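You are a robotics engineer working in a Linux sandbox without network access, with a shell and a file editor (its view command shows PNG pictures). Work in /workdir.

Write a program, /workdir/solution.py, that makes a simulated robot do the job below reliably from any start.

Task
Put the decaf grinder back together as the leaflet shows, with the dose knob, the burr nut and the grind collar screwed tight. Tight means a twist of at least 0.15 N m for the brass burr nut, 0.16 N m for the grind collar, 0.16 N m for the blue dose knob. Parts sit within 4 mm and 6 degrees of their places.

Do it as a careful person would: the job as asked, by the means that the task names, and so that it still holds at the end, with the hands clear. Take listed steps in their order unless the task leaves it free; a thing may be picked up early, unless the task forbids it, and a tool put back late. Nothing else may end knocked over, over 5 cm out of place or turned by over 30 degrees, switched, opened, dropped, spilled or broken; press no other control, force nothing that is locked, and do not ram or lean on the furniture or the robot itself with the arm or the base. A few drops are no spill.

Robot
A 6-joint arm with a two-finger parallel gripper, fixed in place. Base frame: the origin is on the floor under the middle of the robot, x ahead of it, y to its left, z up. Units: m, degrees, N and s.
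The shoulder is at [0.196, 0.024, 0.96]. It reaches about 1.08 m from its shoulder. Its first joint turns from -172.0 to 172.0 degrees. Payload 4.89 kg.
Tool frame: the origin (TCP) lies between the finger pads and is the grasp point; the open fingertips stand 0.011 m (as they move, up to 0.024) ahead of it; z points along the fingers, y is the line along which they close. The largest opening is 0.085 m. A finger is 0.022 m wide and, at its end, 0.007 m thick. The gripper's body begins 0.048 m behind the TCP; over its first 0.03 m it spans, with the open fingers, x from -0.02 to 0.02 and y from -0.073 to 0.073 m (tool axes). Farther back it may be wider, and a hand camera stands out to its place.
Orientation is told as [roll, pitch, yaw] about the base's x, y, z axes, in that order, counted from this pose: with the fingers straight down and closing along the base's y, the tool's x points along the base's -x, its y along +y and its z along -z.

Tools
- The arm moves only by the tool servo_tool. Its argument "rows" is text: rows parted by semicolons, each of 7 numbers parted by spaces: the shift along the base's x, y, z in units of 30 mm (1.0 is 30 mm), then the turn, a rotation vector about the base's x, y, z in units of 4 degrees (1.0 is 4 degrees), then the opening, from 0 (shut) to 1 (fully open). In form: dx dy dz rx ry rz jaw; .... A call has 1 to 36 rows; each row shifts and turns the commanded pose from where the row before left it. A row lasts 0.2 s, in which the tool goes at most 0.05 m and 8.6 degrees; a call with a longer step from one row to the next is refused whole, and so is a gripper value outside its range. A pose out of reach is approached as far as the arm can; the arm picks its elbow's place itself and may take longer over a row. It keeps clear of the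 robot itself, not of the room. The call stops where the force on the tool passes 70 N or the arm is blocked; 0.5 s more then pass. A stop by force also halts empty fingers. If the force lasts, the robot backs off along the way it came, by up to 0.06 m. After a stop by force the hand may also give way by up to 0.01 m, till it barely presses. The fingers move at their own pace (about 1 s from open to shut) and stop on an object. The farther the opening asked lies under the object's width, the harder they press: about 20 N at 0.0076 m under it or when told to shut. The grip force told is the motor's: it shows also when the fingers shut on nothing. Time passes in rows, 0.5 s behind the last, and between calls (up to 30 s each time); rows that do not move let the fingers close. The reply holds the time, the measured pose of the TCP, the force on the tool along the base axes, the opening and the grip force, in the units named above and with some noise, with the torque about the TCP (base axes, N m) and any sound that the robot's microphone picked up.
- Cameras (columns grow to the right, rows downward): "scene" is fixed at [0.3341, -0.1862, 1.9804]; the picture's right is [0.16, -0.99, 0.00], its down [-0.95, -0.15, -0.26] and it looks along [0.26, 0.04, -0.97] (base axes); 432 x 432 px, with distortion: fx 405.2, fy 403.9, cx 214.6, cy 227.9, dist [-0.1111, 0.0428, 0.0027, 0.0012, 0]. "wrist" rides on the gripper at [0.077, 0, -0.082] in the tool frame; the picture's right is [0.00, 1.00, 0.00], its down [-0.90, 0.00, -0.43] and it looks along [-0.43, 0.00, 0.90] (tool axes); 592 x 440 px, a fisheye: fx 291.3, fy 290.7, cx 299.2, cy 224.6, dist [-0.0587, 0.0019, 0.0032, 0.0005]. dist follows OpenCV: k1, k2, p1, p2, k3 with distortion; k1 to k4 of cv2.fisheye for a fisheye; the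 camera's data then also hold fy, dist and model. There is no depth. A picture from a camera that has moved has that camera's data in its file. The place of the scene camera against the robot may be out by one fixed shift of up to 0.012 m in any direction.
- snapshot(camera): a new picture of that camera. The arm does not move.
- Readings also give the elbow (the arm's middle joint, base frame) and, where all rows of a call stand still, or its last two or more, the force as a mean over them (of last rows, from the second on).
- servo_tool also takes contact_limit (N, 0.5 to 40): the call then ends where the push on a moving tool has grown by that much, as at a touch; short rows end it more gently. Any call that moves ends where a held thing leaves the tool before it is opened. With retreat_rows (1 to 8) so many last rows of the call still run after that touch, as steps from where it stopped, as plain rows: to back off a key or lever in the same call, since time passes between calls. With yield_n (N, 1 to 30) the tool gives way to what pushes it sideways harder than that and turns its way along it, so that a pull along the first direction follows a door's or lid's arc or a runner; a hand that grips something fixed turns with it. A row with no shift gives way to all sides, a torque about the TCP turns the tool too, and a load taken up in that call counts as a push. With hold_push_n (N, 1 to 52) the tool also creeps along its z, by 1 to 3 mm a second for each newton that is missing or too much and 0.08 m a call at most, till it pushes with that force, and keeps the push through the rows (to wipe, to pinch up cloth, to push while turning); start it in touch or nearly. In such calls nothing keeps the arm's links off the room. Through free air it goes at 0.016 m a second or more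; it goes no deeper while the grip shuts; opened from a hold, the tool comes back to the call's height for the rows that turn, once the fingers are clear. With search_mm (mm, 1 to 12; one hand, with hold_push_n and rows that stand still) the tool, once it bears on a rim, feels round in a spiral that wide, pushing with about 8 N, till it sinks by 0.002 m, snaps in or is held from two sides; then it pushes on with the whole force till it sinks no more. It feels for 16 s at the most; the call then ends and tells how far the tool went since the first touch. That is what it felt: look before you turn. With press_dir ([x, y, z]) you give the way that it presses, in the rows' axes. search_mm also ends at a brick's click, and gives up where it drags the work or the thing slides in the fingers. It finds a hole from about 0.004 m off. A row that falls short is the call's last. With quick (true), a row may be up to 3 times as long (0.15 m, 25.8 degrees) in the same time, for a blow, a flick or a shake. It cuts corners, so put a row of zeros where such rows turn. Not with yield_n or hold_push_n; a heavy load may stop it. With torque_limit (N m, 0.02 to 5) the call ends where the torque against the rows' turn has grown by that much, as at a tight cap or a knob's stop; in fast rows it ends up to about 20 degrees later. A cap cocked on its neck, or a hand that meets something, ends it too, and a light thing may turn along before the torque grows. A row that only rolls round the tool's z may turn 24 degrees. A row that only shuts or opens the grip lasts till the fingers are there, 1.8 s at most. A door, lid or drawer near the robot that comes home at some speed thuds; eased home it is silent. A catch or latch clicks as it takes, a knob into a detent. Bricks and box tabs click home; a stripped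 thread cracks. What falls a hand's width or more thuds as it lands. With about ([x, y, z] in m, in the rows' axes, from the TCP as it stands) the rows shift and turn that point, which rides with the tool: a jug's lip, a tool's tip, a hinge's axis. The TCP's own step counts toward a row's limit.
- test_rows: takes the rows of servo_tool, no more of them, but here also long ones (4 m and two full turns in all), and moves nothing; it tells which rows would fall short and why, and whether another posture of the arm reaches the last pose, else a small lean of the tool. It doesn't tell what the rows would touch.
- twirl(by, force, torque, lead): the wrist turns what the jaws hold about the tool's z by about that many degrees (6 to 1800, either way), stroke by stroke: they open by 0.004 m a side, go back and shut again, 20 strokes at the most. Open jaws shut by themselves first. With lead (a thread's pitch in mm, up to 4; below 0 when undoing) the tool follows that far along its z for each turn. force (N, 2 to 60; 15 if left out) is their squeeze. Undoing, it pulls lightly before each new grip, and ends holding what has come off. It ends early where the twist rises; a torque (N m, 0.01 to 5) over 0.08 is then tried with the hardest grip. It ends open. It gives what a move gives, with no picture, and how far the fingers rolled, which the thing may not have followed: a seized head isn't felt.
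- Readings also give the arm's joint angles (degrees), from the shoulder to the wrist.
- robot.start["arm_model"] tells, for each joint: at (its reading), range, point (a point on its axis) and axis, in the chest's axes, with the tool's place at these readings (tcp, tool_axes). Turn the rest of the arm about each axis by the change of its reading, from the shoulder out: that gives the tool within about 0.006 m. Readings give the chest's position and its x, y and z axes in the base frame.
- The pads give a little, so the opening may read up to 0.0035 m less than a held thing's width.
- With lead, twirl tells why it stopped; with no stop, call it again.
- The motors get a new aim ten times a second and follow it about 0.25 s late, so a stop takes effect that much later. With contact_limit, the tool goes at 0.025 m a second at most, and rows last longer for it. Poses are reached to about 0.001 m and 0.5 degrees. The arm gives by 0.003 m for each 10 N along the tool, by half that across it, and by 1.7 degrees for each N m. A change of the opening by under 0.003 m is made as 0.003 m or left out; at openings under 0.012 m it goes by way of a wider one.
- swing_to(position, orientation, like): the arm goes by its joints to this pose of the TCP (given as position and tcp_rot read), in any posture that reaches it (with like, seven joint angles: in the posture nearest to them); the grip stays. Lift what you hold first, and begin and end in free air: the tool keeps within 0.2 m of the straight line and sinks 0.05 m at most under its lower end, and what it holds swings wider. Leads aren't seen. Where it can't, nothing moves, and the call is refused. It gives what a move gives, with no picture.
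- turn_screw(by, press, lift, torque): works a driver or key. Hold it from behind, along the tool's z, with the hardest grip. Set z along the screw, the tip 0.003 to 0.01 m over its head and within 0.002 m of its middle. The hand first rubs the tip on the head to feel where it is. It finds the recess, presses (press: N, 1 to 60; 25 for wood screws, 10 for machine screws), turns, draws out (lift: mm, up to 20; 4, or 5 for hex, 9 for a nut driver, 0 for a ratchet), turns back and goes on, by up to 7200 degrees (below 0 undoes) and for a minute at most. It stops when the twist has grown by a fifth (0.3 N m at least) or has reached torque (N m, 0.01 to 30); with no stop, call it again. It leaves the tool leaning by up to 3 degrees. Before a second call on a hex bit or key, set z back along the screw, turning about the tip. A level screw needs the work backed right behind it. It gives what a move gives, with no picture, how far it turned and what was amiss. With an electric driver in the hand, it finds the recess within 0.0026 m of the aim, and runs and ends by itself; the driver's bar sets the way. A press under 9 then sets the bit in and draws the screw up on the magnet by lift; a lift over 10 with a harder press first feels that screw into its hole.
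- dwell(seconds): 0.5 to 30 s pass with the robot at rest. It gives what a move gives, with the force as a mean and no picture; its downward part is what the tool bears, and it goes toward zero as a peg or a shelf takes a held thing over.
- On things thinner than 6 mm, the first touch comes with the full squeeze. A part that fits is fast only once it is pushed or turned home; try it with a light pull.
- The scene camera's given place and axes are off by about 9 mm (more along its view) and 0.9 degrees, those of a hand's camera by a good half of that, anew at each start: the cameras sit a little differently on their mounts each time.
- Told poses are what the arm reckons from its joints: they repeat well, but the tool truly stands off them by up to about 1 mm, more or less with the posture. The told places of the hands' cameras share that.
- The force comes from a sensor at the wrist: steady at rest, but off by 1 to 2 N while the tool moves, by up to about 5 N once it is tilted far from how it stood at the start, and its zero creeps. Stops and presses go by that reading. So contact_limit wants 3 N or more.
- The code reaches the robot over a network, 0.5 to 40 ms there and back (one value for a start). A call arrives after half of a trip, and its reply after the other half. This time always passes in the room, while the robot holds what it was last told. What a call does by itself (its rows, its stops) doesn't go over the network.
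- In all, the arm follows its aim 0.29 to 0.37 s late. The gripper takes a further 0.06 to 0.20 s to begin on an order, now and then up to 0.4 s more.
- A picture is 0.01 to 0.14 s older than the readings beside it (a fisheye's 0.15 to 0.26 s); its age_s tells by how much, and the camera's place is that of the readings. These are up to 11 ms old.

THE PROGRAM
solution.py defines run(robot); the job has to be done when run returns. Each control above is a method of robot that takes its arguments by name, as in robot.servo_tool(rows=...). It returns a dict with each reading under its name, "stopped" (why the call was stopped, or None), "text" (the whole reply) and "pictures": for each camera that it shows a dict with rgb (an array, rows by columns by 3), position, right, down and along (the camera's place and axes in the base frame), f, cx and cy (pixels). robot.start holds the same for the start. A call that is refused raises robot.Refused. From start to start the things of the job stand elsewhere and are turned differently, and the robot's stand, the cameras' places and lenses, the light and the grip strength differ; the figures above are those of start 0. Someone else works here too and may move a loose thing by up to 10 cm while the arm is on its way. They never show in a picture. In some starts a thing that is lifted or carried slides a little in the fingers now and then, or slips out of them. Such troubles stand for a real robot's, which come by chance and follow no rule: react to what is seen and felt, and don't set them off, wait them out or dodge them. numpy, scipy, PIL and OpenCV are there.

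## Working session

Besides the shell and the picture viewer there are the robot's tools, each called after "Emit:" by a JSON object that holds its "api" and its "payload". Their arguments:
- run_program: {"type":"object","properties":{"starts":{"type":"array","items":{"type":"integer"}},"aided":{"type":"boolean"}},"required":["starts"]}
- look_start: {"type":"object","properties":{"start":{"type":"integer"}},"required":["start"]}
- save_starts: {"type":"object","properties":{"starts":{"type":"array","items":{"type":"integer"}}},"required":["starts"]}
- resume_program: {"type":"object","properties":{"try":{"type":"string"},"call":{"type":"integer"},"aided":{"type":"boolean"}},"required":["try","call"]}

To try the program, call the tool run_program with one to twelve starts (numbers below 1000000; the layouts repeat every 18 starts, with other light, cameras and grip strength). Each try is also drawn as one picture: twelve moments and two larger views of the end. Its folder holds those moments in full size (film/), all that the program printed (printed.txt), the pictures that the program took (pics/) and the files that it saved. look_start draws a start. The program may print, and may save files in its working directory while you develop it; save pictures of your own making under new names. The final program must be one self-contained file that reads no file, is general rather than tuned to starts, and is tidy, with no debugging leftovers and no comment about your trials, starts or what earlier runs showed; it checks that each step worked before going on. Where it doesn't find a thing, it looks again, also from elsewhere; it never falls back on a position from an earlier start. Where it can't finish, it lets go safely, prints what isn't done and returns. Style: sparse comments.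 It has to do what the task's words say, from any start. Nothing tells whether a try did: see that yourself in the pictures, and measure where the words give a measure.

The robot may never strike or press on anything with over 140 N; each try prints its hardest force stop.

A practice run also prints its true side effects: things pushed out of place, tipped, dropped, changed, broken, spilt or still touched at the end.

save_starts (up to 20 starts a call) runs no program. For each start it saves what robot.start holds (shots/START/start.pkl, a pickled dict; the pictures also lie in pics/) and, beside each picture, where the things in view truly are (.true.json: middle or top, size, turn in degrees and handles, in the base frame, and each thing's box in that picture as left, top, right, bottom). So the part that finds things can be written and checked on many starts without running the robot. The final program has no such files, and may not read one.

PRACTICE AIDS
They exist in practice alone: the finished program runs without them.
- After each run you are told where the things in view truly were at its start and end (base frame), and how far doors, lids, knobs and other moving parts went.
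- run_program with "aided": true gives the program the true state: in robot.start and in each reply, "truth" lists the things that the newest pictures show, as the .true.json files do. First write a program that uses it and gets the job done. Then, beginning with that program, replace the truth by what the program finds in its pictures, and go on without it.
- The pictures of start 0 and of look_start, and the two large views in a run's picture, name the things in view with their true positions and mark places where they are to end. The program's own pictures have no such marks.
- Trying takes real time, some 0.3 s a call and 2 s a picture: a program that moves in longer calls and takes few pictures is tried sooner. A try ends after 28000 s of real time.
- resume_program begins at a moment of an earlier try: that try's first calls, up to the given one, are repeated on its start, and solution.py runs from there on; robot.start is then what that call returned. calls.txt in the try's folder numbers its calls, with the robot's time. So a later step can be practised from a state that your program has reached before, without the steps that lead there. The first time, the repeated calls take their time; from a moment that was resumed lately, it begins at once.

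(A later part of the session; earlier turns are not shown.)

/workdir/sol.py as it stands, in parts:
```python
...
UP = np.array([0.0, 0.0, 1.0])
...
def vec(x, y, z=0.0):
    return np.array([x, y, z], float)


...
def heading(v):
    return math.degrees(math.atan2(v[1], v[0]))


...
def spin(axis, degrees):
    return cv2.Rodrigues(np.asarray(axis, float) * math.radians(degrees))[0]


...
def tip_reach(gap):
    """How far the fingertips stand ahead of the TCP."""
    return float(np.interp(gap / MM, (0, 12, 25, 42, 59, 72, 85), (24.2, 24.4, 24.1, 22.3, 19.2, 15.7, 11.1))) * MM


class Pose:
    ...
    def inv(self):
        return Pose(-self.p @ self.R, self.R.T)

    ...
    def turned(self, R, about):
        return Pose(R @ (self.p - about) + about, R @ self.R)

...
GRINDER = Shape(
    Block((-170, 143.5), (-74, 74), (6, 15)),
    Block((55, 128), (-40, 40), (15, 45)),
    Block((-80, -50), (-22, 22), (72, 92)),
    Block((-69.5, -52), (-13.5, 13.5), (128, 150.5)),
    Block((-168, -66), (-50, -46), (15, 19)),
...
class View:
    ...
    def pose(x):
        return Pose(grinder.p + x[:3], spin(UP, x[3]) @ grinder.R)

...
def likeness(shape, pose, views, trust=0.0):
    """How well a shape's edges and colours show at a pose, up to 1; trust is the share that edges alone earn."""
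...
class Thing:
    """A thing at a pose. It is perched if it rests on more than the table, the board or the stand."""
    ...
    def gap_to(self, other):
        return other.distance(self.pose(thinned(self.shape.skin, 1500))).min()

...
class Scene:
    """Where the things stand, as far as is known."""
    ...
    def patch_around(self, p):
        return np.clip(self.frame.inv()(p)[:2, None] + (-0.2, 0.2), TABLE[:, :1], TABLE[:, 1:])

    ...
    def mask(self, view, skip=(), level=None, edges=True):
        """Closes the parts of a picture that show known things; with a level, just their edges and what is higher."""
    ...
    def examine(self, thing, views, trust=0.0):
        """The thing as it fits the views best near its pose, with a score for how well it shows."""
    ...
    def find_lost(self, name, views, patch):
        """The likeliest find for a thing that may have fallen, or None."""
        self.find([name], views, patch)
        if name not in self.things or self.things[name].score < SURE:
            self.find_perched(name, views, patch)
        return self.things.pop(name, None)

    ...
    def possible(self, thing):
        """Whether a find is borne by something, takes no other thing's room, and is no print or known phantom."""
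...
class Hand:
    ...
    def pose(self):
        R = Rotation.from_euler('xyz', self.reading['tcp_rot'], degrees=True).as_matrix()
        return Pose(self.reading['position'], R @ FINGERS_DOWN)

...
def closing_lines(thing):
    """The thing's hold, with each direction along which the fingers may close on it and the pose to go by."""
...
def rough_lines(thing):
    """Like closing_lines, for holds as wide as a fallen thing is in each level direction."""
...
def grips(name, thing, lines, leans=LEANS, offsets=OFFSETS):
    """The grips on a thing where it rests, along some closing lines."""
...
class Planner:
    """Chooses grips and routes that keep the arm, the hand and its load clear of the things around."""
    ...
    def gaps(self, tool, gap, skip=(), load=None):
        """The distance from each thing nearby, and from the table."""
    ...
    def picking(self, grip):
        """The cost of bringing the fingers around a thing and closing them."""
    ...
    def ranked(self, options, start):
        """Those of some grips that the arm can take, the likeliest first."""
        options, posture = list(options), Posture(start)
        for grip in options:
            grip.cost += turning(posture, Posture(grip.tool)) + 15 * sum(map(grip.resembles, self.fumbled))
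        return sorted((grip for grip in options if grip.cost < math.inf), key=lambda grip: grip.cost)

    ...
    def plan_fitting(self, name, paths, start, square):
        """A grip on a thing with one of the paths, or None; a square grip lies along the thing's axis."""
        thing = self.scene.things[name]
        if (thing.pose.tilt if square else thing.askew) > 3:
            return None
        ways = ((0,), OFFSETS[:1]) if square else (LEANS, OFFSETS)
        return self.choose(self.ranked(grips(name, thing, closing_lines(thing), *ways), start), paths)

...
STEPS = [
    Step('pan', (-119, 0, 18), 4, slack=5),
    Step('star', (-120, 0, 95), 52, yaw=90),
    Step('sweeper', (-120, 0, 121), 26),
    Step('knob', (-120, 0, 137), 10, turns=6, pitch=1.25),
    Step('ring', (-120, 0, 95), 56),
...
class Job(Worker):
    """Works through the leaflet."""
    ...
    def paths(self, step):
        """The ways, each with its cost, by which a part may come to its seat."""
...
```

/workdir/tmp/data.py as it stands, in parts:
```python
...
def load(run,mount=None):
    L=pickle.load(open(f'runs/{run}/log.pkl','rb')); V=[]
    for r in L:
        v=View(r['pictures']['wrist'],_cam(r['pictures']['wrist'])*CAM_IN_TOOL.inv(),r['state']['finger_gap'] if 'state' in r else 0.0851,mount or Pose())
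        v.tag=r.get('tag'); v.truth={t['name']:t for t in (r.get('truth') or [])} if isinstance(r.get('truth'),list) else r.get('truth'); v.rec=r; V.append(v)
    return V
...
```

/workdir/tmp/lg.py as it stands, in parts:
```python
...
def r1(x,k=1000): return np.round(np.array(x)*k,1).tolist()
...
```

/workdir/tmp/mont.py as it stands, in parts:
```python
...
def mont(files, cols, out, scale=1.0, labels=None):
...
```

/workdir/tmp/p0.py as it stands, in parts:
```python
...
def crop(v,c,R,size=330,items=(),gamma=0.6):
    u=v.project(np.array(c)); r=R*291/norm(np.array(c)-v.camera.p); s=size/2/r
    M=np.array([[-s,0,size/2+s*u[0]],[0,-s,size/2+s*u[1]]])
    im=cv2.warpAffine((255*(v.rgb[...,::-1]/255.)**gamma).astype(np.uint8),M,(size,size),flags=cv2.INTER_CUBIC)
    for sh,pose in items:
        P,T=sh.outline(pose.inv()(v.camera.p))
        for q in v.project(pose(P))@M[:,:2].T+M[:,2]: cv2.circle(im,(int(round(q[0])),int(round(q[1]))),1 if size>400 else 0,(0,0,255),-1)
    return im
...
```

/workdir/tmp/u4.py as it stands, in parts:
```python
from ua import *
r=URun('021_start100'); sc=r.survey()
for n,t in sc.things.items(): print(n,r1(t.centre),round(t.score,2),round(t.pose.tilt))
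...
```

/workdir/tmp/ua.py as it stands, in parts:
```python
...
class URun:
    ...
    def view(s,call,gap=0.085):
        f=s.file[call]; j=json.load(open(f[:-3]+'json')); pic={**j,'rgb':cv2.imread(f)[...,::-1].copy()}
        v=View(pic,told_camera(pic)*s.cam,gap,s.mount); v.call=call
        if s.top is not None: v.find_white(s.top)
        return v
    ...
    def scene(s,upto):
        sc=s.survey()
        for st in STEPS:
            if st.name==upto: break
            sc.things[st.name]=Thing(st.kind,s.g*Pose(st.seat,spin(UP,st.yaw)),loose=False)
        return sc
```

View /workdir/tmp/a.png

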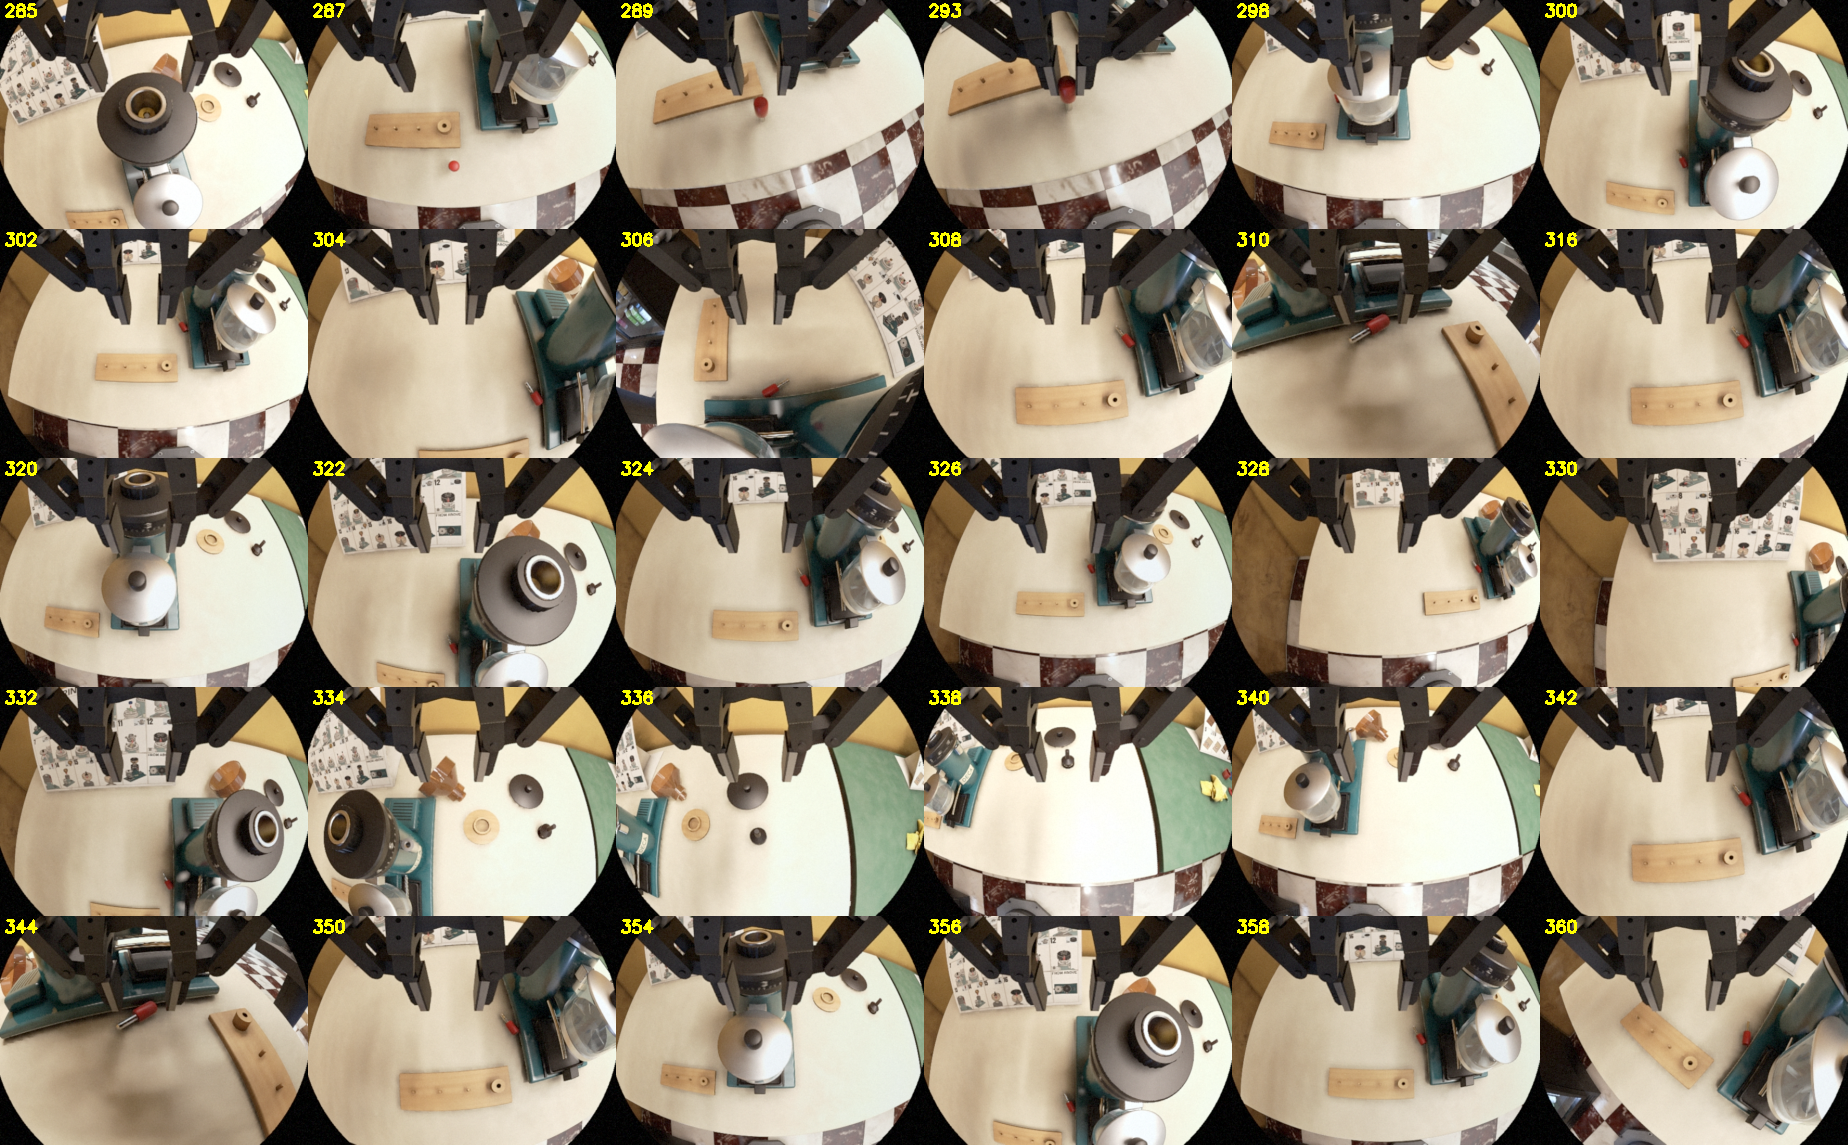

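```bash
cd /workdir && cat > tmp/u5.py <<'E'
from ua import *
r=URun('021_start100'); sc=r.scene('pin'); sc.things.pop('pin')
V=[r.view(c,0.022) for c in (304,306,308)]
t=sc.find_lost('pin',V,sc.patch_around(vec(0.7,0.09,0.76))); sc.things['pin']=t
G=r.g.inv()
print(t.score,r1(G(t.pose.p)),r1(G(t.pose(vec(0,0,0.0445)))),t.pose.tilt,t.gap_to(sc.things['grinder']))
pl=Planner(sc); start=V[-1].tool
job=Job.__new__(Job); job.scene=sc
step=[s for s in STEPS if s.name=='pin'][0]
print(pl.plan_fitting('pin',job.paths(step),start,False))
opts=pl.ranked(grips('pin',t,[*closing_lines(t),*rough_lines(t)]),start)
print(len(opts))
ok=[(g,pl.picking(g)) for g in opts]; ok=[(g,c) for g,c in ok if c<1e9]
for g,c in ok: print(round(g.cost),round(c),r1(G(g.tool(vec(0,0,tip_reach(g.opening))))),np.round(G.R@g.tool.R[:,2],2),np.round(G.R@g.tool.R[:,1],2),round(g.opening*1000),g.load.hold.rough,{k:round(v*1000,1) for k,v in pl.gaps(g.tool,g.opening)[0].items()},round(pl.gaps(g.tool,g.opening)[1]*1000,1))
v=r.view(310,0.03); print(r1(G(v.tool.p)),np.round(G.R@v.tool.R[:,2],2),np.round(G.R@v.tool.R[:,1],2))
W=V+[v,r.view(344,0.03),r.view(360,0.03)]
mont([crop(v,t.centre,0.05,560,[(t.shape,t.pose),(GRINDER,r.g)]) for v in W],3,'tmp/a.png',1)
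E
python3 tmp/u5.py; sed -n 306,320p runs/021_start100/calls.txt
```

```text
0.5067996088187706 [-101.4, 70.7, 6.8] [-61.3, 89.9, 6.8] 89.99999998963489 -0.003512092048205912
None
1078
51 6 [-69.0, 92.2, 5.3] [-0.07 -0.25 -0.97] [ 0.97 -0.26  0.  ] 36 True {'grinder': np.float64(2.4), 'leaflet': 25.0, 'wall': 25.0, 'doser lid': np.float64(19.3), 'pan': 25.0, 'board': 25.0, 'ring': np.float64(14.5), 'star': 25.0, 'sweeper': 25.0, 'pin': np.float64(5.3)} 3.1
[-66.3, 104.5, 54.1] [-0.07 -0.25 -0.97] [ 0.97 -0.26 -0.  ]
306 877.3 s snapshot
307 880.9 s servo_tool
308 881.0 s snapshot
309 890.6 s servo_tool
310 890.6 s snapshot
311 891.7 s servo_tool
312 893.7 s servo_tool
313 894.5 s servo_tool
314 896.4 s servo_tool
315 900.6 s servo_tool
316 900.6 s snapshot
317 907.5 s servo_tool
318 909.3 s servo_tool
319 911.5 s servo_tool
320 911.5 s snapshot
```

View /workdir/tmp/a.png

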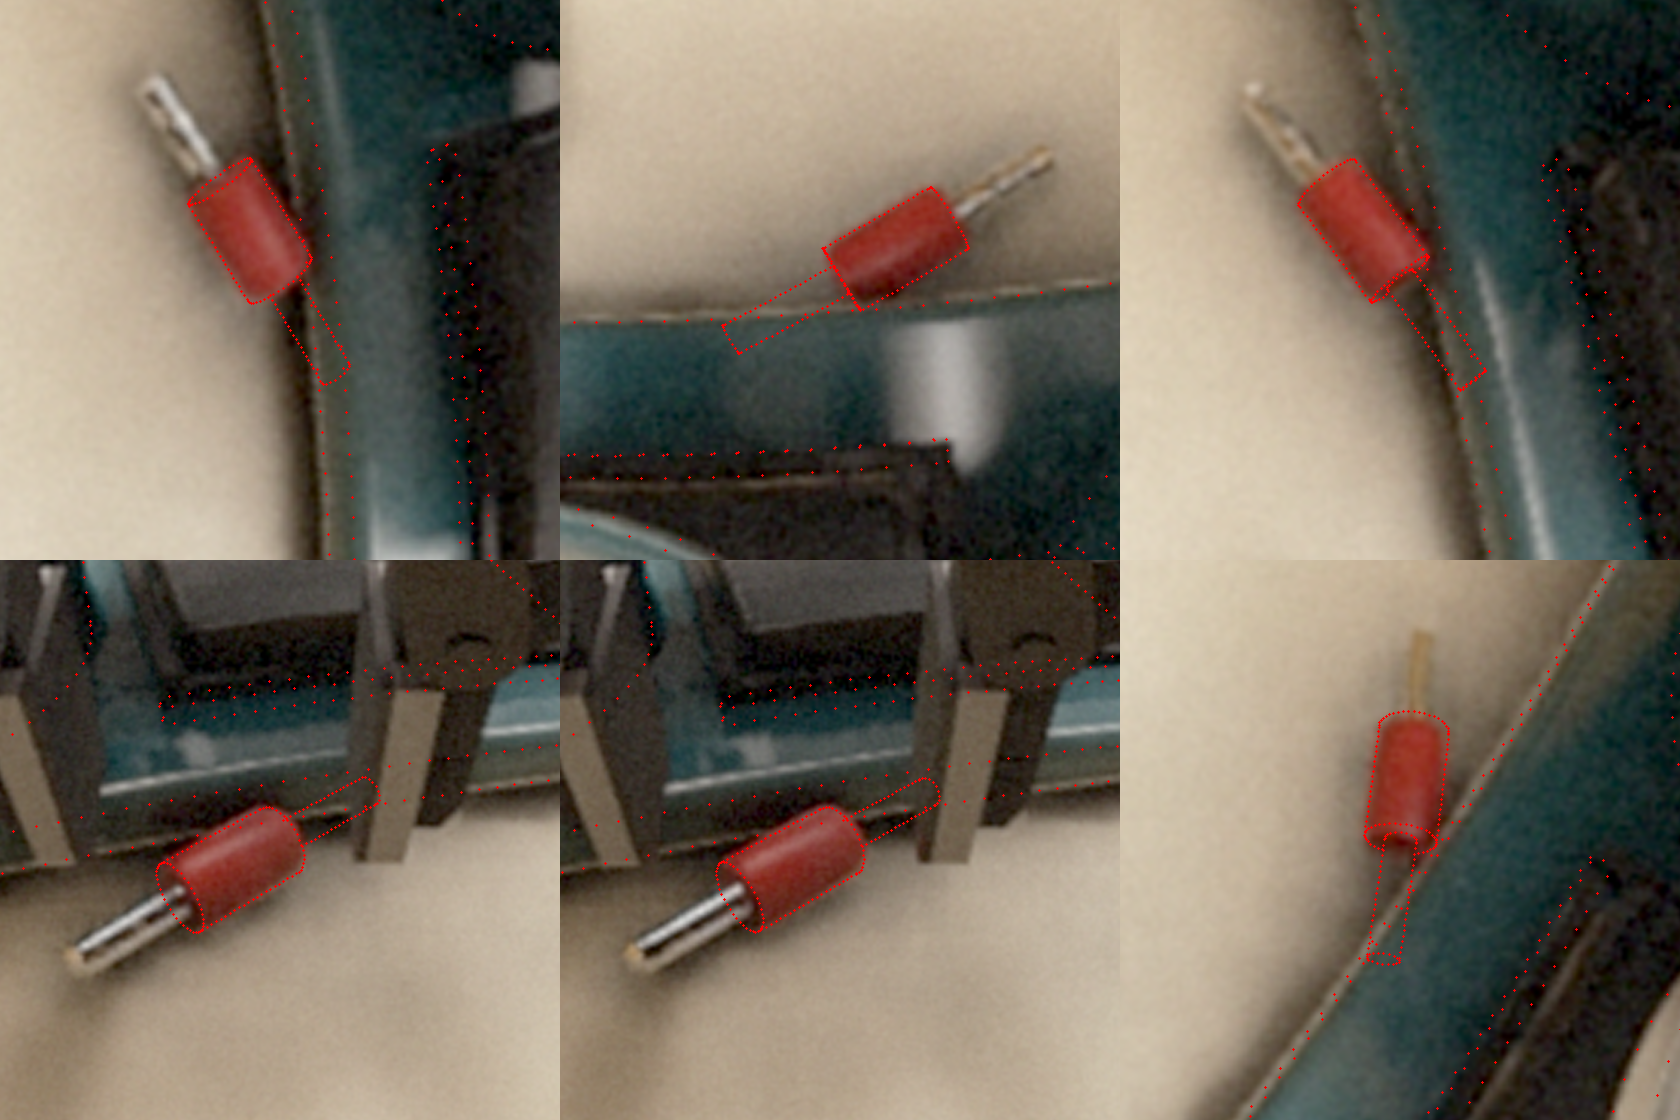

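```bash
cd /workdir; cat > tmp/u6.py <<'E'
from ua import *
r=URun('021_start100'); sc=r.scene('pin'); sc.things.pop('pin'); G=r.g.inv()
_ad=Scene.admit
def admit(self,names,found):
    found=list(found)
    for t in sorted(found,key=lambda t:-t.score)[:5]: print('  ',t.kind,r1(G(t.pose.p)),round(t.pose.tilt),round(heading(t.pose.axis)),round(t.score,2),t.perched,self.possible(t))
    print(); return _ad(self,names,found)
Scene.admit=admit
for cs in ((298,300,302),(304,306,308)):
    V=[r.view(c,0.022) for c in cs]
    t=sc.find_lost('pin',V,sc.patch_around(vec(0.7,0.09,0.76)))
    f=Thing('pin',t.pose.turned(spin(UP,180),t.pose(vec(0,0,0.0335))))
    for v in V: sc.mask(v)
    a,b=sc.examine(t,V),sc.examine(f,V); print(cs,a.score,b.score,r1(G(b.pose.p)),[ (round(likeness(a.shape,a.pose,[v]),2),round(likeness(a.shape,b.pose,[v]),2)) for v in V])
t=sc.things['pin']=b
pl=Planner(sc); start=V[-1].tool
job=Job.__new__(Job); job.scene=sc
step=[s for s in STEPS if s.name=='pin'][0]
print(pl.plan_fitting('pin',job.paths(step),start,False))
opts=pl.ranked(grips('pin',t,[*closing_lines(t),*rough_lines(t)]),start)
print(len(opts))
ok=[(g,pl.picking(g)) for g in opts]; ok=[(g,c) for g,c in ok if c<1e9]
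for g,c in ok: print(round(g.cost),round(c),r1(G(g.tool(vec(0,0,tip_reach(g.opening))))),np.round(G.R@g.tool.R[:,2],2),np.round(G.R@g.tool.R[:,1],2),round(g.opening*1000),g.load.hold.rough,{k:round(v*1000,1) for k,v in pl.gaps(g.tool,g.opening)[0].items()},round(pl.gaps(g.tool,g.opening)[1]*1000,1))
E
python3 tmp/u6.py; cat tmp/g2.py; cat tmp/g3.py; cat dev/drop.py; cat tmp/slips.py
```

```text
   pin [-101.0, 69.6, 6.6] 90 27 0.57 False True
   pin [-41.8, 101.2, 6.5] 90 -151 0.5 False True
   pin [-76.6, 81.2, -0.0] 0 0 0.43 False True
   pin [-3.3, 88.1, -0.0] 0 0 0.0 False True
   pin [13.6, 88.6, -0.0] 0 0 0.0 False True

(298, 300, 302) 0.5802513362803179 0.43420097969431404 [-42.1, 101.7, 6.6] [(0.57, 0.67), (0.49, 0.43), (0.58, 0.4)]
   pin [-41.6, 101.3, 6.6] 90 -152 0.4 False True
   pin [-103.8, 89.2, 6.6] 90 -1 0.24 False True
   pin [-68.5, 82.3, -0.0] 0 0 0.13 False True
   pin [-18.2, 87.9, 6.6] 90 178 0.1 False True
   pin [-257.4, 129.5, 0.0] 0 0 0.04 False True

   pin [-101.4, 70.7, 6.8] 90 25 0.51 False True
   pin [-41.9, 101.4, 6.8] 90 -151 0.47 False True
   pin [-101.4, 70.4, 7.4] 90 26 0.46 True True
   pin [-41.6, 101.3, 6.6] 90 -152 0.4 False True
   pin [-38.5, 73.5, 20.0] 76 165 0.19 True True

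(304, 306, 308) 0.6107935722152085 0.4146856196211875 [-41.7, 101.4, 6.7] [(0.5, 0.38), (0.64, 0.38), (0.51, 0.42)]
None
1086
# synthetic: each kind at each resting tilt at random places (table or plate) -> plan chain
import sys,time,random; sys.path.insert(0,'tmp')
from mock import *
part=int(sys.argv[1]); kinds=sys.argv[2].split(','); N=int(sys.argv[3]); random.seed(part)
def plan(sc,name):
    job=Job.__new__(Job); job.scene=sc; pl=Planner(sc); step=[s for s in STEPS if s.name==name][0]; o=''
    for k in range(4):
        t=sc.things[name]; start=pl.vantages(t,0.03,1)[-1]
        def d(g): return f"(l{angle_between(g.tool.axis,-UP):.0f} s{math.degrees(math.asin(abs(g.tool.R[2,1]))):.0f} o{(g.opening-g.load.hold.width)*1000:.0f} w{g.load.hold.width*1000:.0f} c{g.cost:.0f}+{g.strain:.0f})"
        c=pl.plan_fitting(name,job.paths(step),start,bool(step.turns))
        if c: return o+'direct'+d(c[0])
        c=pl.plan_detour(name,start)
        if not c:
            op=pl.ranked(grips(name,t,[*closing_lines(t),*rough_lines(t)]),start)
            return o+f'NONE options {len(op)} feasible {sum(pl.picking(g)<math.inf for g in op)} nb {sc.neighbours(name,0.07)}'
        T=Thing(t.kind,c[1][-1]); o+=f'to{T.pose.tilt:.0f}+{(T.bottom-sc.table)*1000:.0f}'+d(c[0])+' '; sc.things[name]=Thing(t.kind,lifted(T.pose,sc.table-T.bottom))
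    return o+'LOOP'
for kind in kinds:
    for i in range(N):
        run=random.choice(list(res)); m=Mock(run,0); sc=m.sc; job=Job.__new__(Job); job.scene=sc
        for s in STEPS:
            if s.kind==kind: break
            sc.things[s.name]=Thing(s.kind,job.seat(s),False)
        name=s.name; old=sc.things.pop(name); sh=SHAPES[kind]; tilt=random.choice(TILTS.get(kind,(0,))*3+(0,)*(kind!='pin'))
        for k in range(999):
            u=random.random(); c=old.centre*u+(1-u)*job.seat(s).p+vec(random.gauss(0,0.04),random.gauss(0,0.04)); x,y,_=sc.frame.inv()(c)
            z=sc.table+0.015 if -0.165<x<0.14 and abs(y)<0.07 and sh.radius<0.025 else sc.floors(Thing('nut',Pose(c)))[-1]
            t=Thing(kind,Pose((*c[:2],z),spin(UP,random.uniform(0,360)))*resting(sh,spin((0,1,0),tilt))); P=t.pose(sh.skin)+0.002*UP
            if min(sc.distances(P,np.zeros(len(P)),['leaflet']).values(),default=1)>0.001 and x>-0.28: break
        sc.things[name]=t; t0=time.time()
        try: r=plan(sc,name)
        except Trouble as e: r=str(e)
        print(run[-3:],kind,np.round(sc.frame.inv()(t.centre)*1000).astype(int),tilt,r,f'{time.time()-t0:.0f}s',flush=True)
# mover Monte-Carlo: far / near placements
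import sys,time,random; sys.path.insert(0,'tmp')
from mock import *
def plan(sc,name):
    job=Job.__new__(Job); job.scene=sc; pl=Planner(sc); step=[s for s in STEPS if s.name==name][0]; o=''
    for k in range(4):
        t=sc.things[name]; start=pl.vantages(t,0.03,1)[-1]
        def d(g): return f"(l{angle_between(g.tool.axis,-UP):.0f} c{g.cost:.0f}+{g.strain:.0f})"
        c=pl.plan_fitting(name,job.paths(step),start,bool(step.turns))
        if c: return o+'direct'+d(c[0])
        c=pl.plan_detour(name,start)
        if not c:
            if hasattr(pl,'plan_drag') and pl.plan_drag(name,start): return o+'DRAG'
            op=pl.ranked(grips(name,t,[*closing_lines(t),*rough_lines(t)]),start)
            return o+f'NONE options {len(op)} feasible {sum(pl.picking(g)<math.inf for g in op)} nb {sc.neighbours(name,0.07)}'
        T=Thing(t.kind,c[1][-1]); o+=f'to{T.pose.tilt:.0f}+{(T.bottom-sc.table)*1000:.0f}'+d(c[0])+' '; sc.things[name]=Thing(t.kind,lifted(T.pose,sc.table-T.bottom))
    return o+'LOOP'
if __name__=='__main__':
  part,of,N=map(int,sys.argv[1:4])
  for i,run in enumerate(res):
    if i%of!=part: continue
    for st in STEPS:
      for j in range(N):
        random.seed(run+st.name+str(j)); m=Mock(run,0); sc=m.sc; job=Job.__new__(Job); job.scene=sc
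        if st.name not in sc.things: continue
        for s in STEPS:
            if s is st: break
            sc.things[s.name]=Thing(s.kind,job.seat(s),False)
        name=st.name; old=sc.things.pop(name); r0=norm((old.centre-SHOULDER)[:2])
        if 0.45<r0<0.8: break
        for k in range(200):
            t=Thing(old.kind,lifted(old.pose,sc.table-old.bottom).moved(toward(random.uniform(0,360))*random.uniform(0.05,0.1))); P=t.pose(t.shape.skin)+0.002*UP; x,y,_=sc.frame.inv()(t.centre)
            if min(sc.distances(P,np.zeros(len(P)),['leaflet']).values(),default=1)>0.005 and x>-0.26 and abs(y)<0.56: break
        r=norm((t.centre-SHOULDER)[:2])
        if 0.4<r<0.87: continue
        sc.things[name]=t; t0=time.time()
        try: o=plan(sc,name)
        except Trouble as e: o=str(e)
        print(run[-3:],name,round(r0,3),round(r,3),np.round(sc.frame.inv()(t.centre)*1000).astype(int),round(t.pose.tilt),o,f'{time.time()-t0:.0f}s',flush=True)
# practice only: lets parts fall on purpose, to see where they land and whether they are recovered
import random
DROP = dict(armed=None, done=set(), job=None, rnd=None)
_insert = Job.insert
def insert(self, step, path):
    if DROP['rnd'] is None: DROP['rnd'] = random.Random(int(os.getcwd().split('start')[-1]))
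    DROP['job'] = self
    DROP['armed'] = step if step.name not in DROP['done'] and DROP['rnd'].random() < DROP_SHARE else None
    DROP['done'].add(step.name)
    try: return _insert(self, step, path)
    finally: DROP['armed'] = None
Job.insert = insert
DROP_SHARE = 0.75
_send = Hand.send
def send(self, rows, **options):
    step, job, rnd = DROP['armed'], DROP['job'], DROP['rnd']
    if not step or len(rows) < 8: return _send(self, rows, **options)
    DROP['armed'] = None
    P = job.scene.frame.inv()(job.held(job.load.shape.middle) + np.cumsum([r[:3] * 0.03 for r in rows], axis=0))
    near = [k for k, p in enumerate(P[:-3]) if k > 3 and -0.2 < p[0] < 0.17 and abs(p[1]) < 0.11]
    k = rnd.choice(near) - 2 if near and rnd.random() < 0.75 else rnd.randrange(2, min(len(rows) - 4, 22))
    jaws = [self.jaw] * k + [(job.grip_gap + 0.012) / FULL_GAP] * 3
    for i in range(0, k + 3, 36):
        self.reading = self.robot.servo_tool(rows='; '.join(' '.join(f'{v:.5f}' for v in (*r, j)) for r, j in zip(rows[i:i + 36], jaws[i:i + 36])))
        if self.reading['stopped']: break
    job.note('dropped', step.name, t=k * 0.2, pose=job.held)
    _send(self, [STILL])
    return 'dropped'
Hand.send = send
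_fit2 = Job.fit
def fit(self, step):
    if step.on and step.on not in self.scene.things: return
    try: _fit2(self, step)
    except GiveUp as why:
        print('   FAILED', why); self.note('failed', step.name); self.load = None
        if step.name in self.scene.things and step.name in ('ring', 'hopper'): self.scene.things['lost ' + step.name] = self.scene.things.pop(step.name)
Job.fit = fit
import sys; sys.path.insert(0,'tmp')
from n1 import *
tot=0
for d in sorted(sum([glob.glob(f'runs/{n}_start*') for n in sys.argv[1:]],[])):
    R=Run(d); last=None
    for i,e in enumerate(R.L):
        if e['what']=='note' and e['words'][0]=='gripped': last=e; tot+=1
        if e['what']=='call' and 'left the tool' in (e['reading']['stopped'] or ''):
            name=last['words'][1]; r=e['reading']; g=R.g.inv()
            tool=g*Pose(*last['values']['tool'])
            nxt=[k for k in R.L[i:] if k['what']=='view' and [t for t in k['truth'] or [] if t['name']==FULL[kind_of(name)]]][:1]
            print(d[5:],name,'call',e['call'],f"dt {r['time_s']-last['time']:.1f}",'from',np.round(tool.p*1000).astype(int),'at',np.round(g(r['position'])*1000).astype(int),'->',tr(R,nxt[0]['call'],name) if nxt else None, [x[:60] for x in e['extra']])
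print('picks',tot)
```

```bash
cd /workdir && python3 tmp/slips.py 010 012 013 015 018 020 2>&1 | cut -c1-190; cat tmp/mock.py | head -80
```

```text
010_start0 pin call 296 dt 2.5 from [-244  183   55] at [-166  166  107] -> [([-113.6, 186.8, 7.3], -88.9, 90, [-2.0, 17.0])] []
010_start0 hopper lid call 362 dt 1.6 from [ 104 -345   38] at [  77 -318   57] -> [([102.3, -344.9, 15.3], -113.9, 0, [0.0, 29.0])] []
010_start12 knob call 90 dt 4.4 from [-161  375   27] at [-161  100  145] -> [([-170.7, 122.7, 28.8], 78.1, 0, [22.0, 35.0])] []
010_start3 star call 56 dt 1.8 from [-124 -160   39] at [-124 -160  158] -> [([-123.8, -165.1, 13.8], -83.0, 0, [0.0, 26.0])] []
010_start6 pan call 35 dt 2.0 from [-214 -413   35] at [-208 -414  122] -> [([-213.8, -383.0, 13.6], 13.7, 0, [0.0, 26.0])] []
010_start8 star call 51 dt 2.0 from [-116 -153   39] at [-116 -154  160] -> [([-109.2, -149.5, 13.7], 14.9, 0, [0.0, 26.0])] []
010_start8 star call 67 dt 1.6 from [-109 -150   39] at [-109 -150  134] -> [([-113.2, -148.5, 13.7], 9.9, 0, [0.0, 26.0])] []
010_start8 ring call 144 dt 4.8 from [ -11 -264   67] at [-152  -88  167] -> [([-133.2, -135.5, 31.7], -89.1, 0, [0.0, 62.0])] []
010_start8 nut call 226 dt 2.9 from [-59 261  28] at [-38 198 135] -> [([-72.8, 219.4, 7.7], -10.1, 0, [0.0, 13.0])] []
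012_start41 pan call 35 dt 1.6 from [-193 -363   35] at [-193 -363  124] -> [([-204.4, -305.4, 13.1], 11.0, 0, [0.0, 26.0])] []
012_start43 nut call 171 dt 2.6 from [-246  169   27] at [-158  200   57] -> [([-212.9, 253.3, 7.8], 76.0, 180, [0.0, 13.0])] []
012_start43 spring 3 call 248 dt 10.2 from [-269    0   28] at [-44 -64 253] -> [([-23.0, 38.2, 196.8], -19.0, 0, [188.0, 204.0])] ['heard: thud, thud']
013_start43 burr call 146 dt 2.1 from [-38 167  38] at [-38 167 187] -> [([-73.1, 151.3, 13.7], -87.0, 0, [0.0, 26.0])] ['heard: thud']
013_start52 star call 53 dt 2.5 from [ -85 -161   39] at [-118 -170  157] -> [([-89.0, -147.7, 13.6], -22.1, 0, [0.0, 26.0])] ['heard: thud']
013_start52 doser lid call 142 dt 4.4 from [-156 -451   38] at [-139 -210   54] -> [([-135.1, -225.6, 15.6], -173.1, 0, [0.0, 29.0])] []
013_start62 nut call 180 dt 1.6 from [106 296  29] at [105 296 119] -> [([120.2, 267.8, 11.0], 12.0, 90, [-4.0, 25.0])] []
013_start62 hopper lid call 435 dt 2.6 from [ 222 -380   40] at [ 245 -316   95] -> [([260.1, -325.3, 15.0], -96.0, 0, [0.0, 29.0])] []
013_start62 hopper lid call 458 dt 2.6 from [ 246 -321   38] at [ 237 -317  213] -> [([253.1, -323.3, 15.0], -94.0, 0, [0.0, 29.0])] ['heard: thud']
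013_start62 hopper lid call 479 dt 2.4 from [ 243 -321   40] at [ 235 -317  213] -> [([247.1, -317.3, 15.0], -94.0, 0, [0.0, 29.0])] ['heard: thud']
015_start64 burr call 144 dt 1.7 from [-67 183  39] at [-67 183 122] -> [([-66.5, 183.8, 15.1], 13.9, 0, [0.0, 26.0])] []
015_start72 pan call 38 dt 2.1 from [-220 -365   35] at [-204 -364  119] -> [([-219.1, -332.0, 13.8], 1.1, 0, [0.0, 26.0])] []
015_start72 burr call 178 dt 1.9 from [-62 181  39] at [-62 181 161] -> [([-62.6, 181.2, 13.8], -71.9, 0, [0.0, 26.0])] []
015_start72 collar call 329 dt 3.3 from [ 23 323  61] at [  0 193 164] -> [([-26.7, 199.2, 29.8], -48.9, 0, [0.0, 58.0])] []
015_start72 collar call 349 dt 2.3 from [-27 199  61] at [-23 198 183] -> [([-32.6, 194.2, 29.8], -47.9, 0, [0.0, 58.0])] ['heard: thud']
015_start75 pan call 38 dt 12.8 from [-181 -342   35] at [-203    0   68] -> [([-217.3, -0.7, 37.0], -98.1, 6, [18.0, 55.0])] []
015_start75 star call 100 dt 1.8 from [-125 -161   39] at [-125 -160  129] -> [([-120.5, -156.8, 14.0], -84.1, 0, [0.0, 26.0])] []
015_start75 ring call 181 dt 7.7 from [   1 -499   67] at [-198 -162  161] -> [([-177.5, -204.8, 32.0], -76.1, 0, [0.0, 62.0])] []
015_start75 doser lid call 217 dt 3.3 from [-180 -436   38] at [-160 -316   54] -> [([-148.6, -331.8, 16.0], 162.9, 0, [0.0, 29.0])] []
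015_start75 collar call 414 dt 21.2 from [ 53 299  62] at [  0   0 286] -> [([0.7, -0.9, 214.0], -108.1, 0, [184.0, 242.0])] []
015_start75 collar call 428 dt 1.7 from [  0   0 246] at [  1   1 292] -> [([0.7, -0.9, 214.0], -114.1, 0, [184.0, 242.0])] []
015_start75 collar call 443 dt 1.8 from [  0   0 247] at [  0   0 291] -> [([0.7, -0.9, 214.0], -114.1, 0, [184.0, 242.0])] []
015_start75 collar call 459 dt 1.6 from [ -1   0 246] at [  0   0 291] -> [([0.7, -0.9, 214.0], -114.1, 0, [184.0, 242.0])] []
015_start75 collar call 474 dt 1.7 from [  0   0 245] at [  0   0 292] -> [([0.7, -0.9, 214.0], -114.1, 0, [184.0, 242.0])] []
015_start75 collar call 489 dt 1.7 from [  0   0 246] at [  0   0 291] -> [([0.7, -0.9, 214.0], -114.1, 0, [184.0, 242.0])] []
015_start75 collar call 504 dt 1.7 from [  0   0 247] at [  0   0 292] -> [([0.7, -0.9, 214.0], -114.1, 0, [184.0, 242.0])] []
015_start75 collar call 519 dt 1.6 from [  0   0 246] at [  1  -1 292] -> [([0.7, -0.9, 214.0], -114.1, 0, [184.0, 242.0])] []
015_start75 collar call 534 dt 1.7 from [  0   0 247] at [  0   0 292] -> [([0.7, -0.9, 214.0], -114.1, 0, [184.0, 242.0])] []
015_start75 collar call 549 dt 1.6 from [  0   0 246] at [  1   0 290] -> None []
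018_start82 ring call 156 dt 2.8 from [ -97 -201   66] at [-147 -111  121] -> [([-158.0, -182.3, 31.8], -5.1, 0, [0.0, 62.0])] []
018_start82 nut call 300 dt 6.1 from [-49 212  25] at [-51 192 234] -> [([-33.7, 95.5, 6.8], -153.1, 180, [0.0, 13.0])] ['heard: thud']
020_start88 spring 3 call 249 dt 4.6 from [-172  267   37] at [-89 109 184] -> [([45.3, -0.4, 195.5], -173.0, 0, [188.0, 204.0]), ([-141.6, 126.7, 13.5], 110.0, 90, [6.0, 21.0])] ['heard: th
020_start88 carrier call 306 dt 3.6 from [ 56 234  55] at [ -6 157 176] -> [([3.4, 192.6, 26.5], -102.0, 0, [0.0, 54.0])] []
020_start90 spring 3 call 248 dt 5.6 from [-129  190   25] at [-88  76 237] -> [([-112.9, 86.1, 7.0], -111.0, 90, [-2.0, 13.0]), ([-21.9, 38.2, 197.0], -13.0, 0, [188.0, 204.0]), ([45.1, 0.2
020_start90 collar call 417 dt 2.5 from [ 23 323  62] at [  0 297 110] -> [([21.0, 327.2, 30.0], -25.0, 0, [0.0, 58.0])] []
020_start91 guard call 346 dt 5.2 from [ -44 -468   64] at [   1 -238  158] -> [([1.0, -252.1, 30.8], 16.2, 0, [0.0, 61.0])] []
Traceback (most recent call last):
  File "/workdir/tmp/slips.py", line 5, in <module>
    R=Run(d); last=None
  File "/workdir/tmp/lg.py", line 9, in __init__
    s.L=pickle.load(open(s.dir+'/log.pkl','rb')); s.states=[e for e in s.L if e['what']=='state']
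                    ~~~~^^^^^^^^^^^^^^^^^^^^^^^
FileNotFoundError: [Errno 2] No such file or directory: 'runs/020_start92/log.pkl'
import sys,pickle,time,copy,random; sys.path.insert(0,'.')
import sol; from sol import *
res={**pickle.load(open('tmp/scenes_new0.pkl','rb')),**pickle.load(open('tmp/scenes_new1.pkl','rb'))}
S0=pickle.load(open('shots/0/start.pkl','rb'))
CAM=Pose(S0['position'],FINGERS_DOWN).inv()*told_camera(S0['pictures']['wrist'])
class Mock:
    class Refused(Exception): pass
    def __init__(s,run,slip):
        s.g=Pose(*res[run]['grinder'][1:]); s.sc=Scene(s.g); s.pl=Planner(s.sc); s.slip=slip
        for n,(k,p,R) in res[run].items():
            if k not in('leaflet','grinder','wall'):
                t=Thing(k,Pose(p,R))
                if k=='spring' and t.pose.tilt>20 and t.bottom>s.sc.table+0.004: t=Thing(k,Pose((*t.centre[:2],s.sc.floors(t)[-1]),s.g.R))
                s.sc.things[n]=t
        s.pose=Pose(S0['position'],FINGERS_DOWN); s.gap=0.085; s.t=0; s.held=None; s.start={**S0}; s.bad={}; s.trace=[]; s.carry=0; s.twirled=0; s.pics=0; s.picks=0
    def reading(s,stopped=None,**k):
        return dict(time_s=s.t,position=list(s.pose.p),tcp_rot=list(Rotation.from_matrix(s.pose.R@FINGERS_DOWN).as_euler('xyz',degrees=True)),finger_gap=s.gap,ft_force=[0,0,0],stopped=stopped,text='',**k)
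    def snapshot(s,camera):
        c=s.pose*CAM; s.pics+=1; return dict(pictures={'wrist':{**S0['pictures']['wrist'],'position':c.p,'right':c.R[:,0],'down':c.R[:,1],'along':c.R[:,2]}})
    def letgo(s):
        n,l=s.held; s.sc.things[n]=Thing(l.kind,s.pose*l.pose); s.held=None
    def twirl(s,by,force,torque=None,lead=0):
        assert 6<=abs(by)<=1800
        st=[k for k in STEPS if k.name==s.held[0]][0]; r=min(by,st.turns*360-s.twirled); s.twirled+=r; s.pose=lifted(s.pose,-r/360*lead*MM); s.t+=r/360*25
        return s.reading('the twist at the wrist rose to the torque asked for' if r<by else None,**{'fingers rolled':r})
    def servo_tool(s,rows,contact_limit=None,**k):
        rows=[np.array(r.split(),float) for r in rows.split(';')]; assert len(rows)<=36
        for r in rows:
            assert norm(r[:3])*0.03<=0.0501 and norm(r[3:6])*4<=8.6,r
            s.t+=max(0.2,norm(r[:3])*0.03/0.025 if contact_limit else 0)
            s.pose=Pose(s.pose.p+r[:3]*0.03,Rotation.from_rotvec(r[3:6]*4,degrees=True).as_matrix()@s.pose.R)
            want=r[6]*0.085
            if s.held and want>s.gap+0.002: s.letgo()
            if not s.held:
                was,s.gap=s.gap,want
                if want==0:
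                    X=np.stack(np.meshgrid(np.arange(-10,10.1,2)*MM,np.arange(-1,1.001,0.02)*was/2,tip_reach(was-0.012)-np.arange(1,20,2)*MM),-1).reshape(-1,3)
                    hits={n:X[t.distance(s.pose(X))<0] for n,t in s.sc.things.items() if t.kind in HOLDS}; n=max(hits,key=lambda n:len(hits[n]))
                    t=s.sc.things[n]
                    if len(hits[n]):
                        s.held=(n,Thing(t.kind,s.pose.inv()*t.pose)); del s.sc.things[n]; s.gap=np.ptp(hits[n][:,1])+0.0005; s.carry=0; s.twirled=0; s.t+=1; s.doom=random.uniform(3,40) if random.random()<s.slip else 1e9; s.picks+=1
            if not Posture(s.pose).sound: s.bad['unsound',s.held and s.held[0]]=round(Posture(s.pose).twist),round(Posture(s.pose).span,3)
            if not contact_limit and norm(r[:3])>0:
                d,h=s.pl.gaps(s.pose,s.gap,load=s.held and s.held[1])
                for n,x in {**d,'table':h}.items():
                    if x<0.0 and n!='leaflet': s.bad[n,s.held and s.held[0]]=min(s.bad.get((n,s.held and s.held[0]),9),round(x*1000,1))
            if s.held:
                n,l=s.held; p=s.pose*l.pose; low=p(l.shape.corners)[:,2].min(); s.trace.append((n,s.g.inv()(p(l.shape.middle)),low-s.sc.table)); s.carry+=1
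                st=[k for k in STEPS if k.name==n][0]; seat=s.g(st.seat); near=norm((p.p-seat)[:2])<0.01
                if s.carry>s.doom:
                    tilt=random.choice((0,*TILTS.get(l.kind,()))); s.held=None; s.gap=0
                    for k in range(999):
                        c=p(l.shape.middle)+vec(random.gauss(0,0.01+k*0.001),random.gauss(0,0.01+k*0.001))
                        t=Thing(l.kind,Pose((*c[:2],s.sc.floors(Thing('nut',Pose(c)))[-1]),spin(UP,random.uniform(0,360)))*resting(l.shape,spin((0,1,0),tilt))); P=t.pose(t.shape.skin)+0.002*UP
                        if min(s.sc.distances(P,np.zeros(len(P)),['leaflet']).values(),default=1)>0.001 and s.g.inv()(c)[0]>-0.28: break
                    s.sc.things[n]=t; s.last=(n,tilt,np.round(s.g.inv()(t.centre)*1000).tolist(),{k:round(float(v)*1000) for k,v in s.sc.distances(P,np.zeros(len(P)),['leaflet',n],0.05).items() if v<0.05})
                    print('   mock slip',n,tilt); return s.reading('the held thing left the tool')
                floor=seat[2]+st.thread if near else s.sc.table
                if contact_limit and n=='pan' and near and r[2]==0 and s.g.inv()(p.p)[0]>-0.118: return s.reading('contact')
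                if contact_limit and low<floor: s.pose=lifted(s.pose,floor-low); return s.reading('contact')
        s.t+=0.6
        return s.reading()
def play(run,slip=0):
    m=Mock(run,slip)
    def register(self): self.scene=Scene(m.g); self.planner=Planner(self.scene); self.hand.move(Pose((0.62,-0.12,1.2),tool_axes(0))); return []
    def find(self,names,views,*a,**k):
        for n in names:
            if n not in self.things and n in m.sc.things: self.things[n]=Thing(m.sc.things[n].kind,m.sc.things[n].pose,score=0.9)
    Seeker.register=register; Scene.find=find; Scene.find_perched=lambda *a:None; Scene.mask=lambda *a,**k:None
    Scene.examine=lambda self,th,v,*a:next((Thing(t.kind,t.pose,score=0.9) for t in m.sc.things.values() if t.kind==th.kind and norm(t.centre-th.centre)<0.008),Thing(th.kind,th.pose))
    sol.refine=lambda sh,p,v,r=None:p; sol.likeness=lambda sh,p,v,*a:0.8*any(t.shape is sh and norm(t.centre-p(sh.middle))<0.009 for t in m.sc.things.values()); sol.sag=lambda sh,p,*a:p; sol.match_outline=lambda sh,ps,v,reach=0:(sol.likeness(sh,ps[0],v),ps[0])
    t0=time.time(); sol.run(m); print(run,'cpu',round(time.time()-t0),'sim',round(m.t),'pics',m.pics,'picks',m.picks,m.bad,getattr(m,'last',''),flush=True)
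    return m
def draw(m,run):
    im=np.full((760,1260,3),255,np.uint8); f=lambda p:(int(630-p[1]*1000),int(430-p[0]*1000))
    for n,(k,p,R) in res[run].items():
        for so in SHAPES[k].solids: cv2.fillConvexPoly(im,cv2.convexHull(np.int32([f(q) for q in m.g.inv()(Pose(p,R)(so.hull))])),(200,200,200))
    for (n,p,h),(n2,q,h2) in zip(m.trace,m.trace[1:]):
        if n==n2: c=min(1,max(h,h2)/0.15); cv2.line(im,f(p),f(q),(0,int(200*(1-c)),int(255*c)),2)
        else: cv2.putText(im,n2,f(q),0,0.5,(255,0,0))
```

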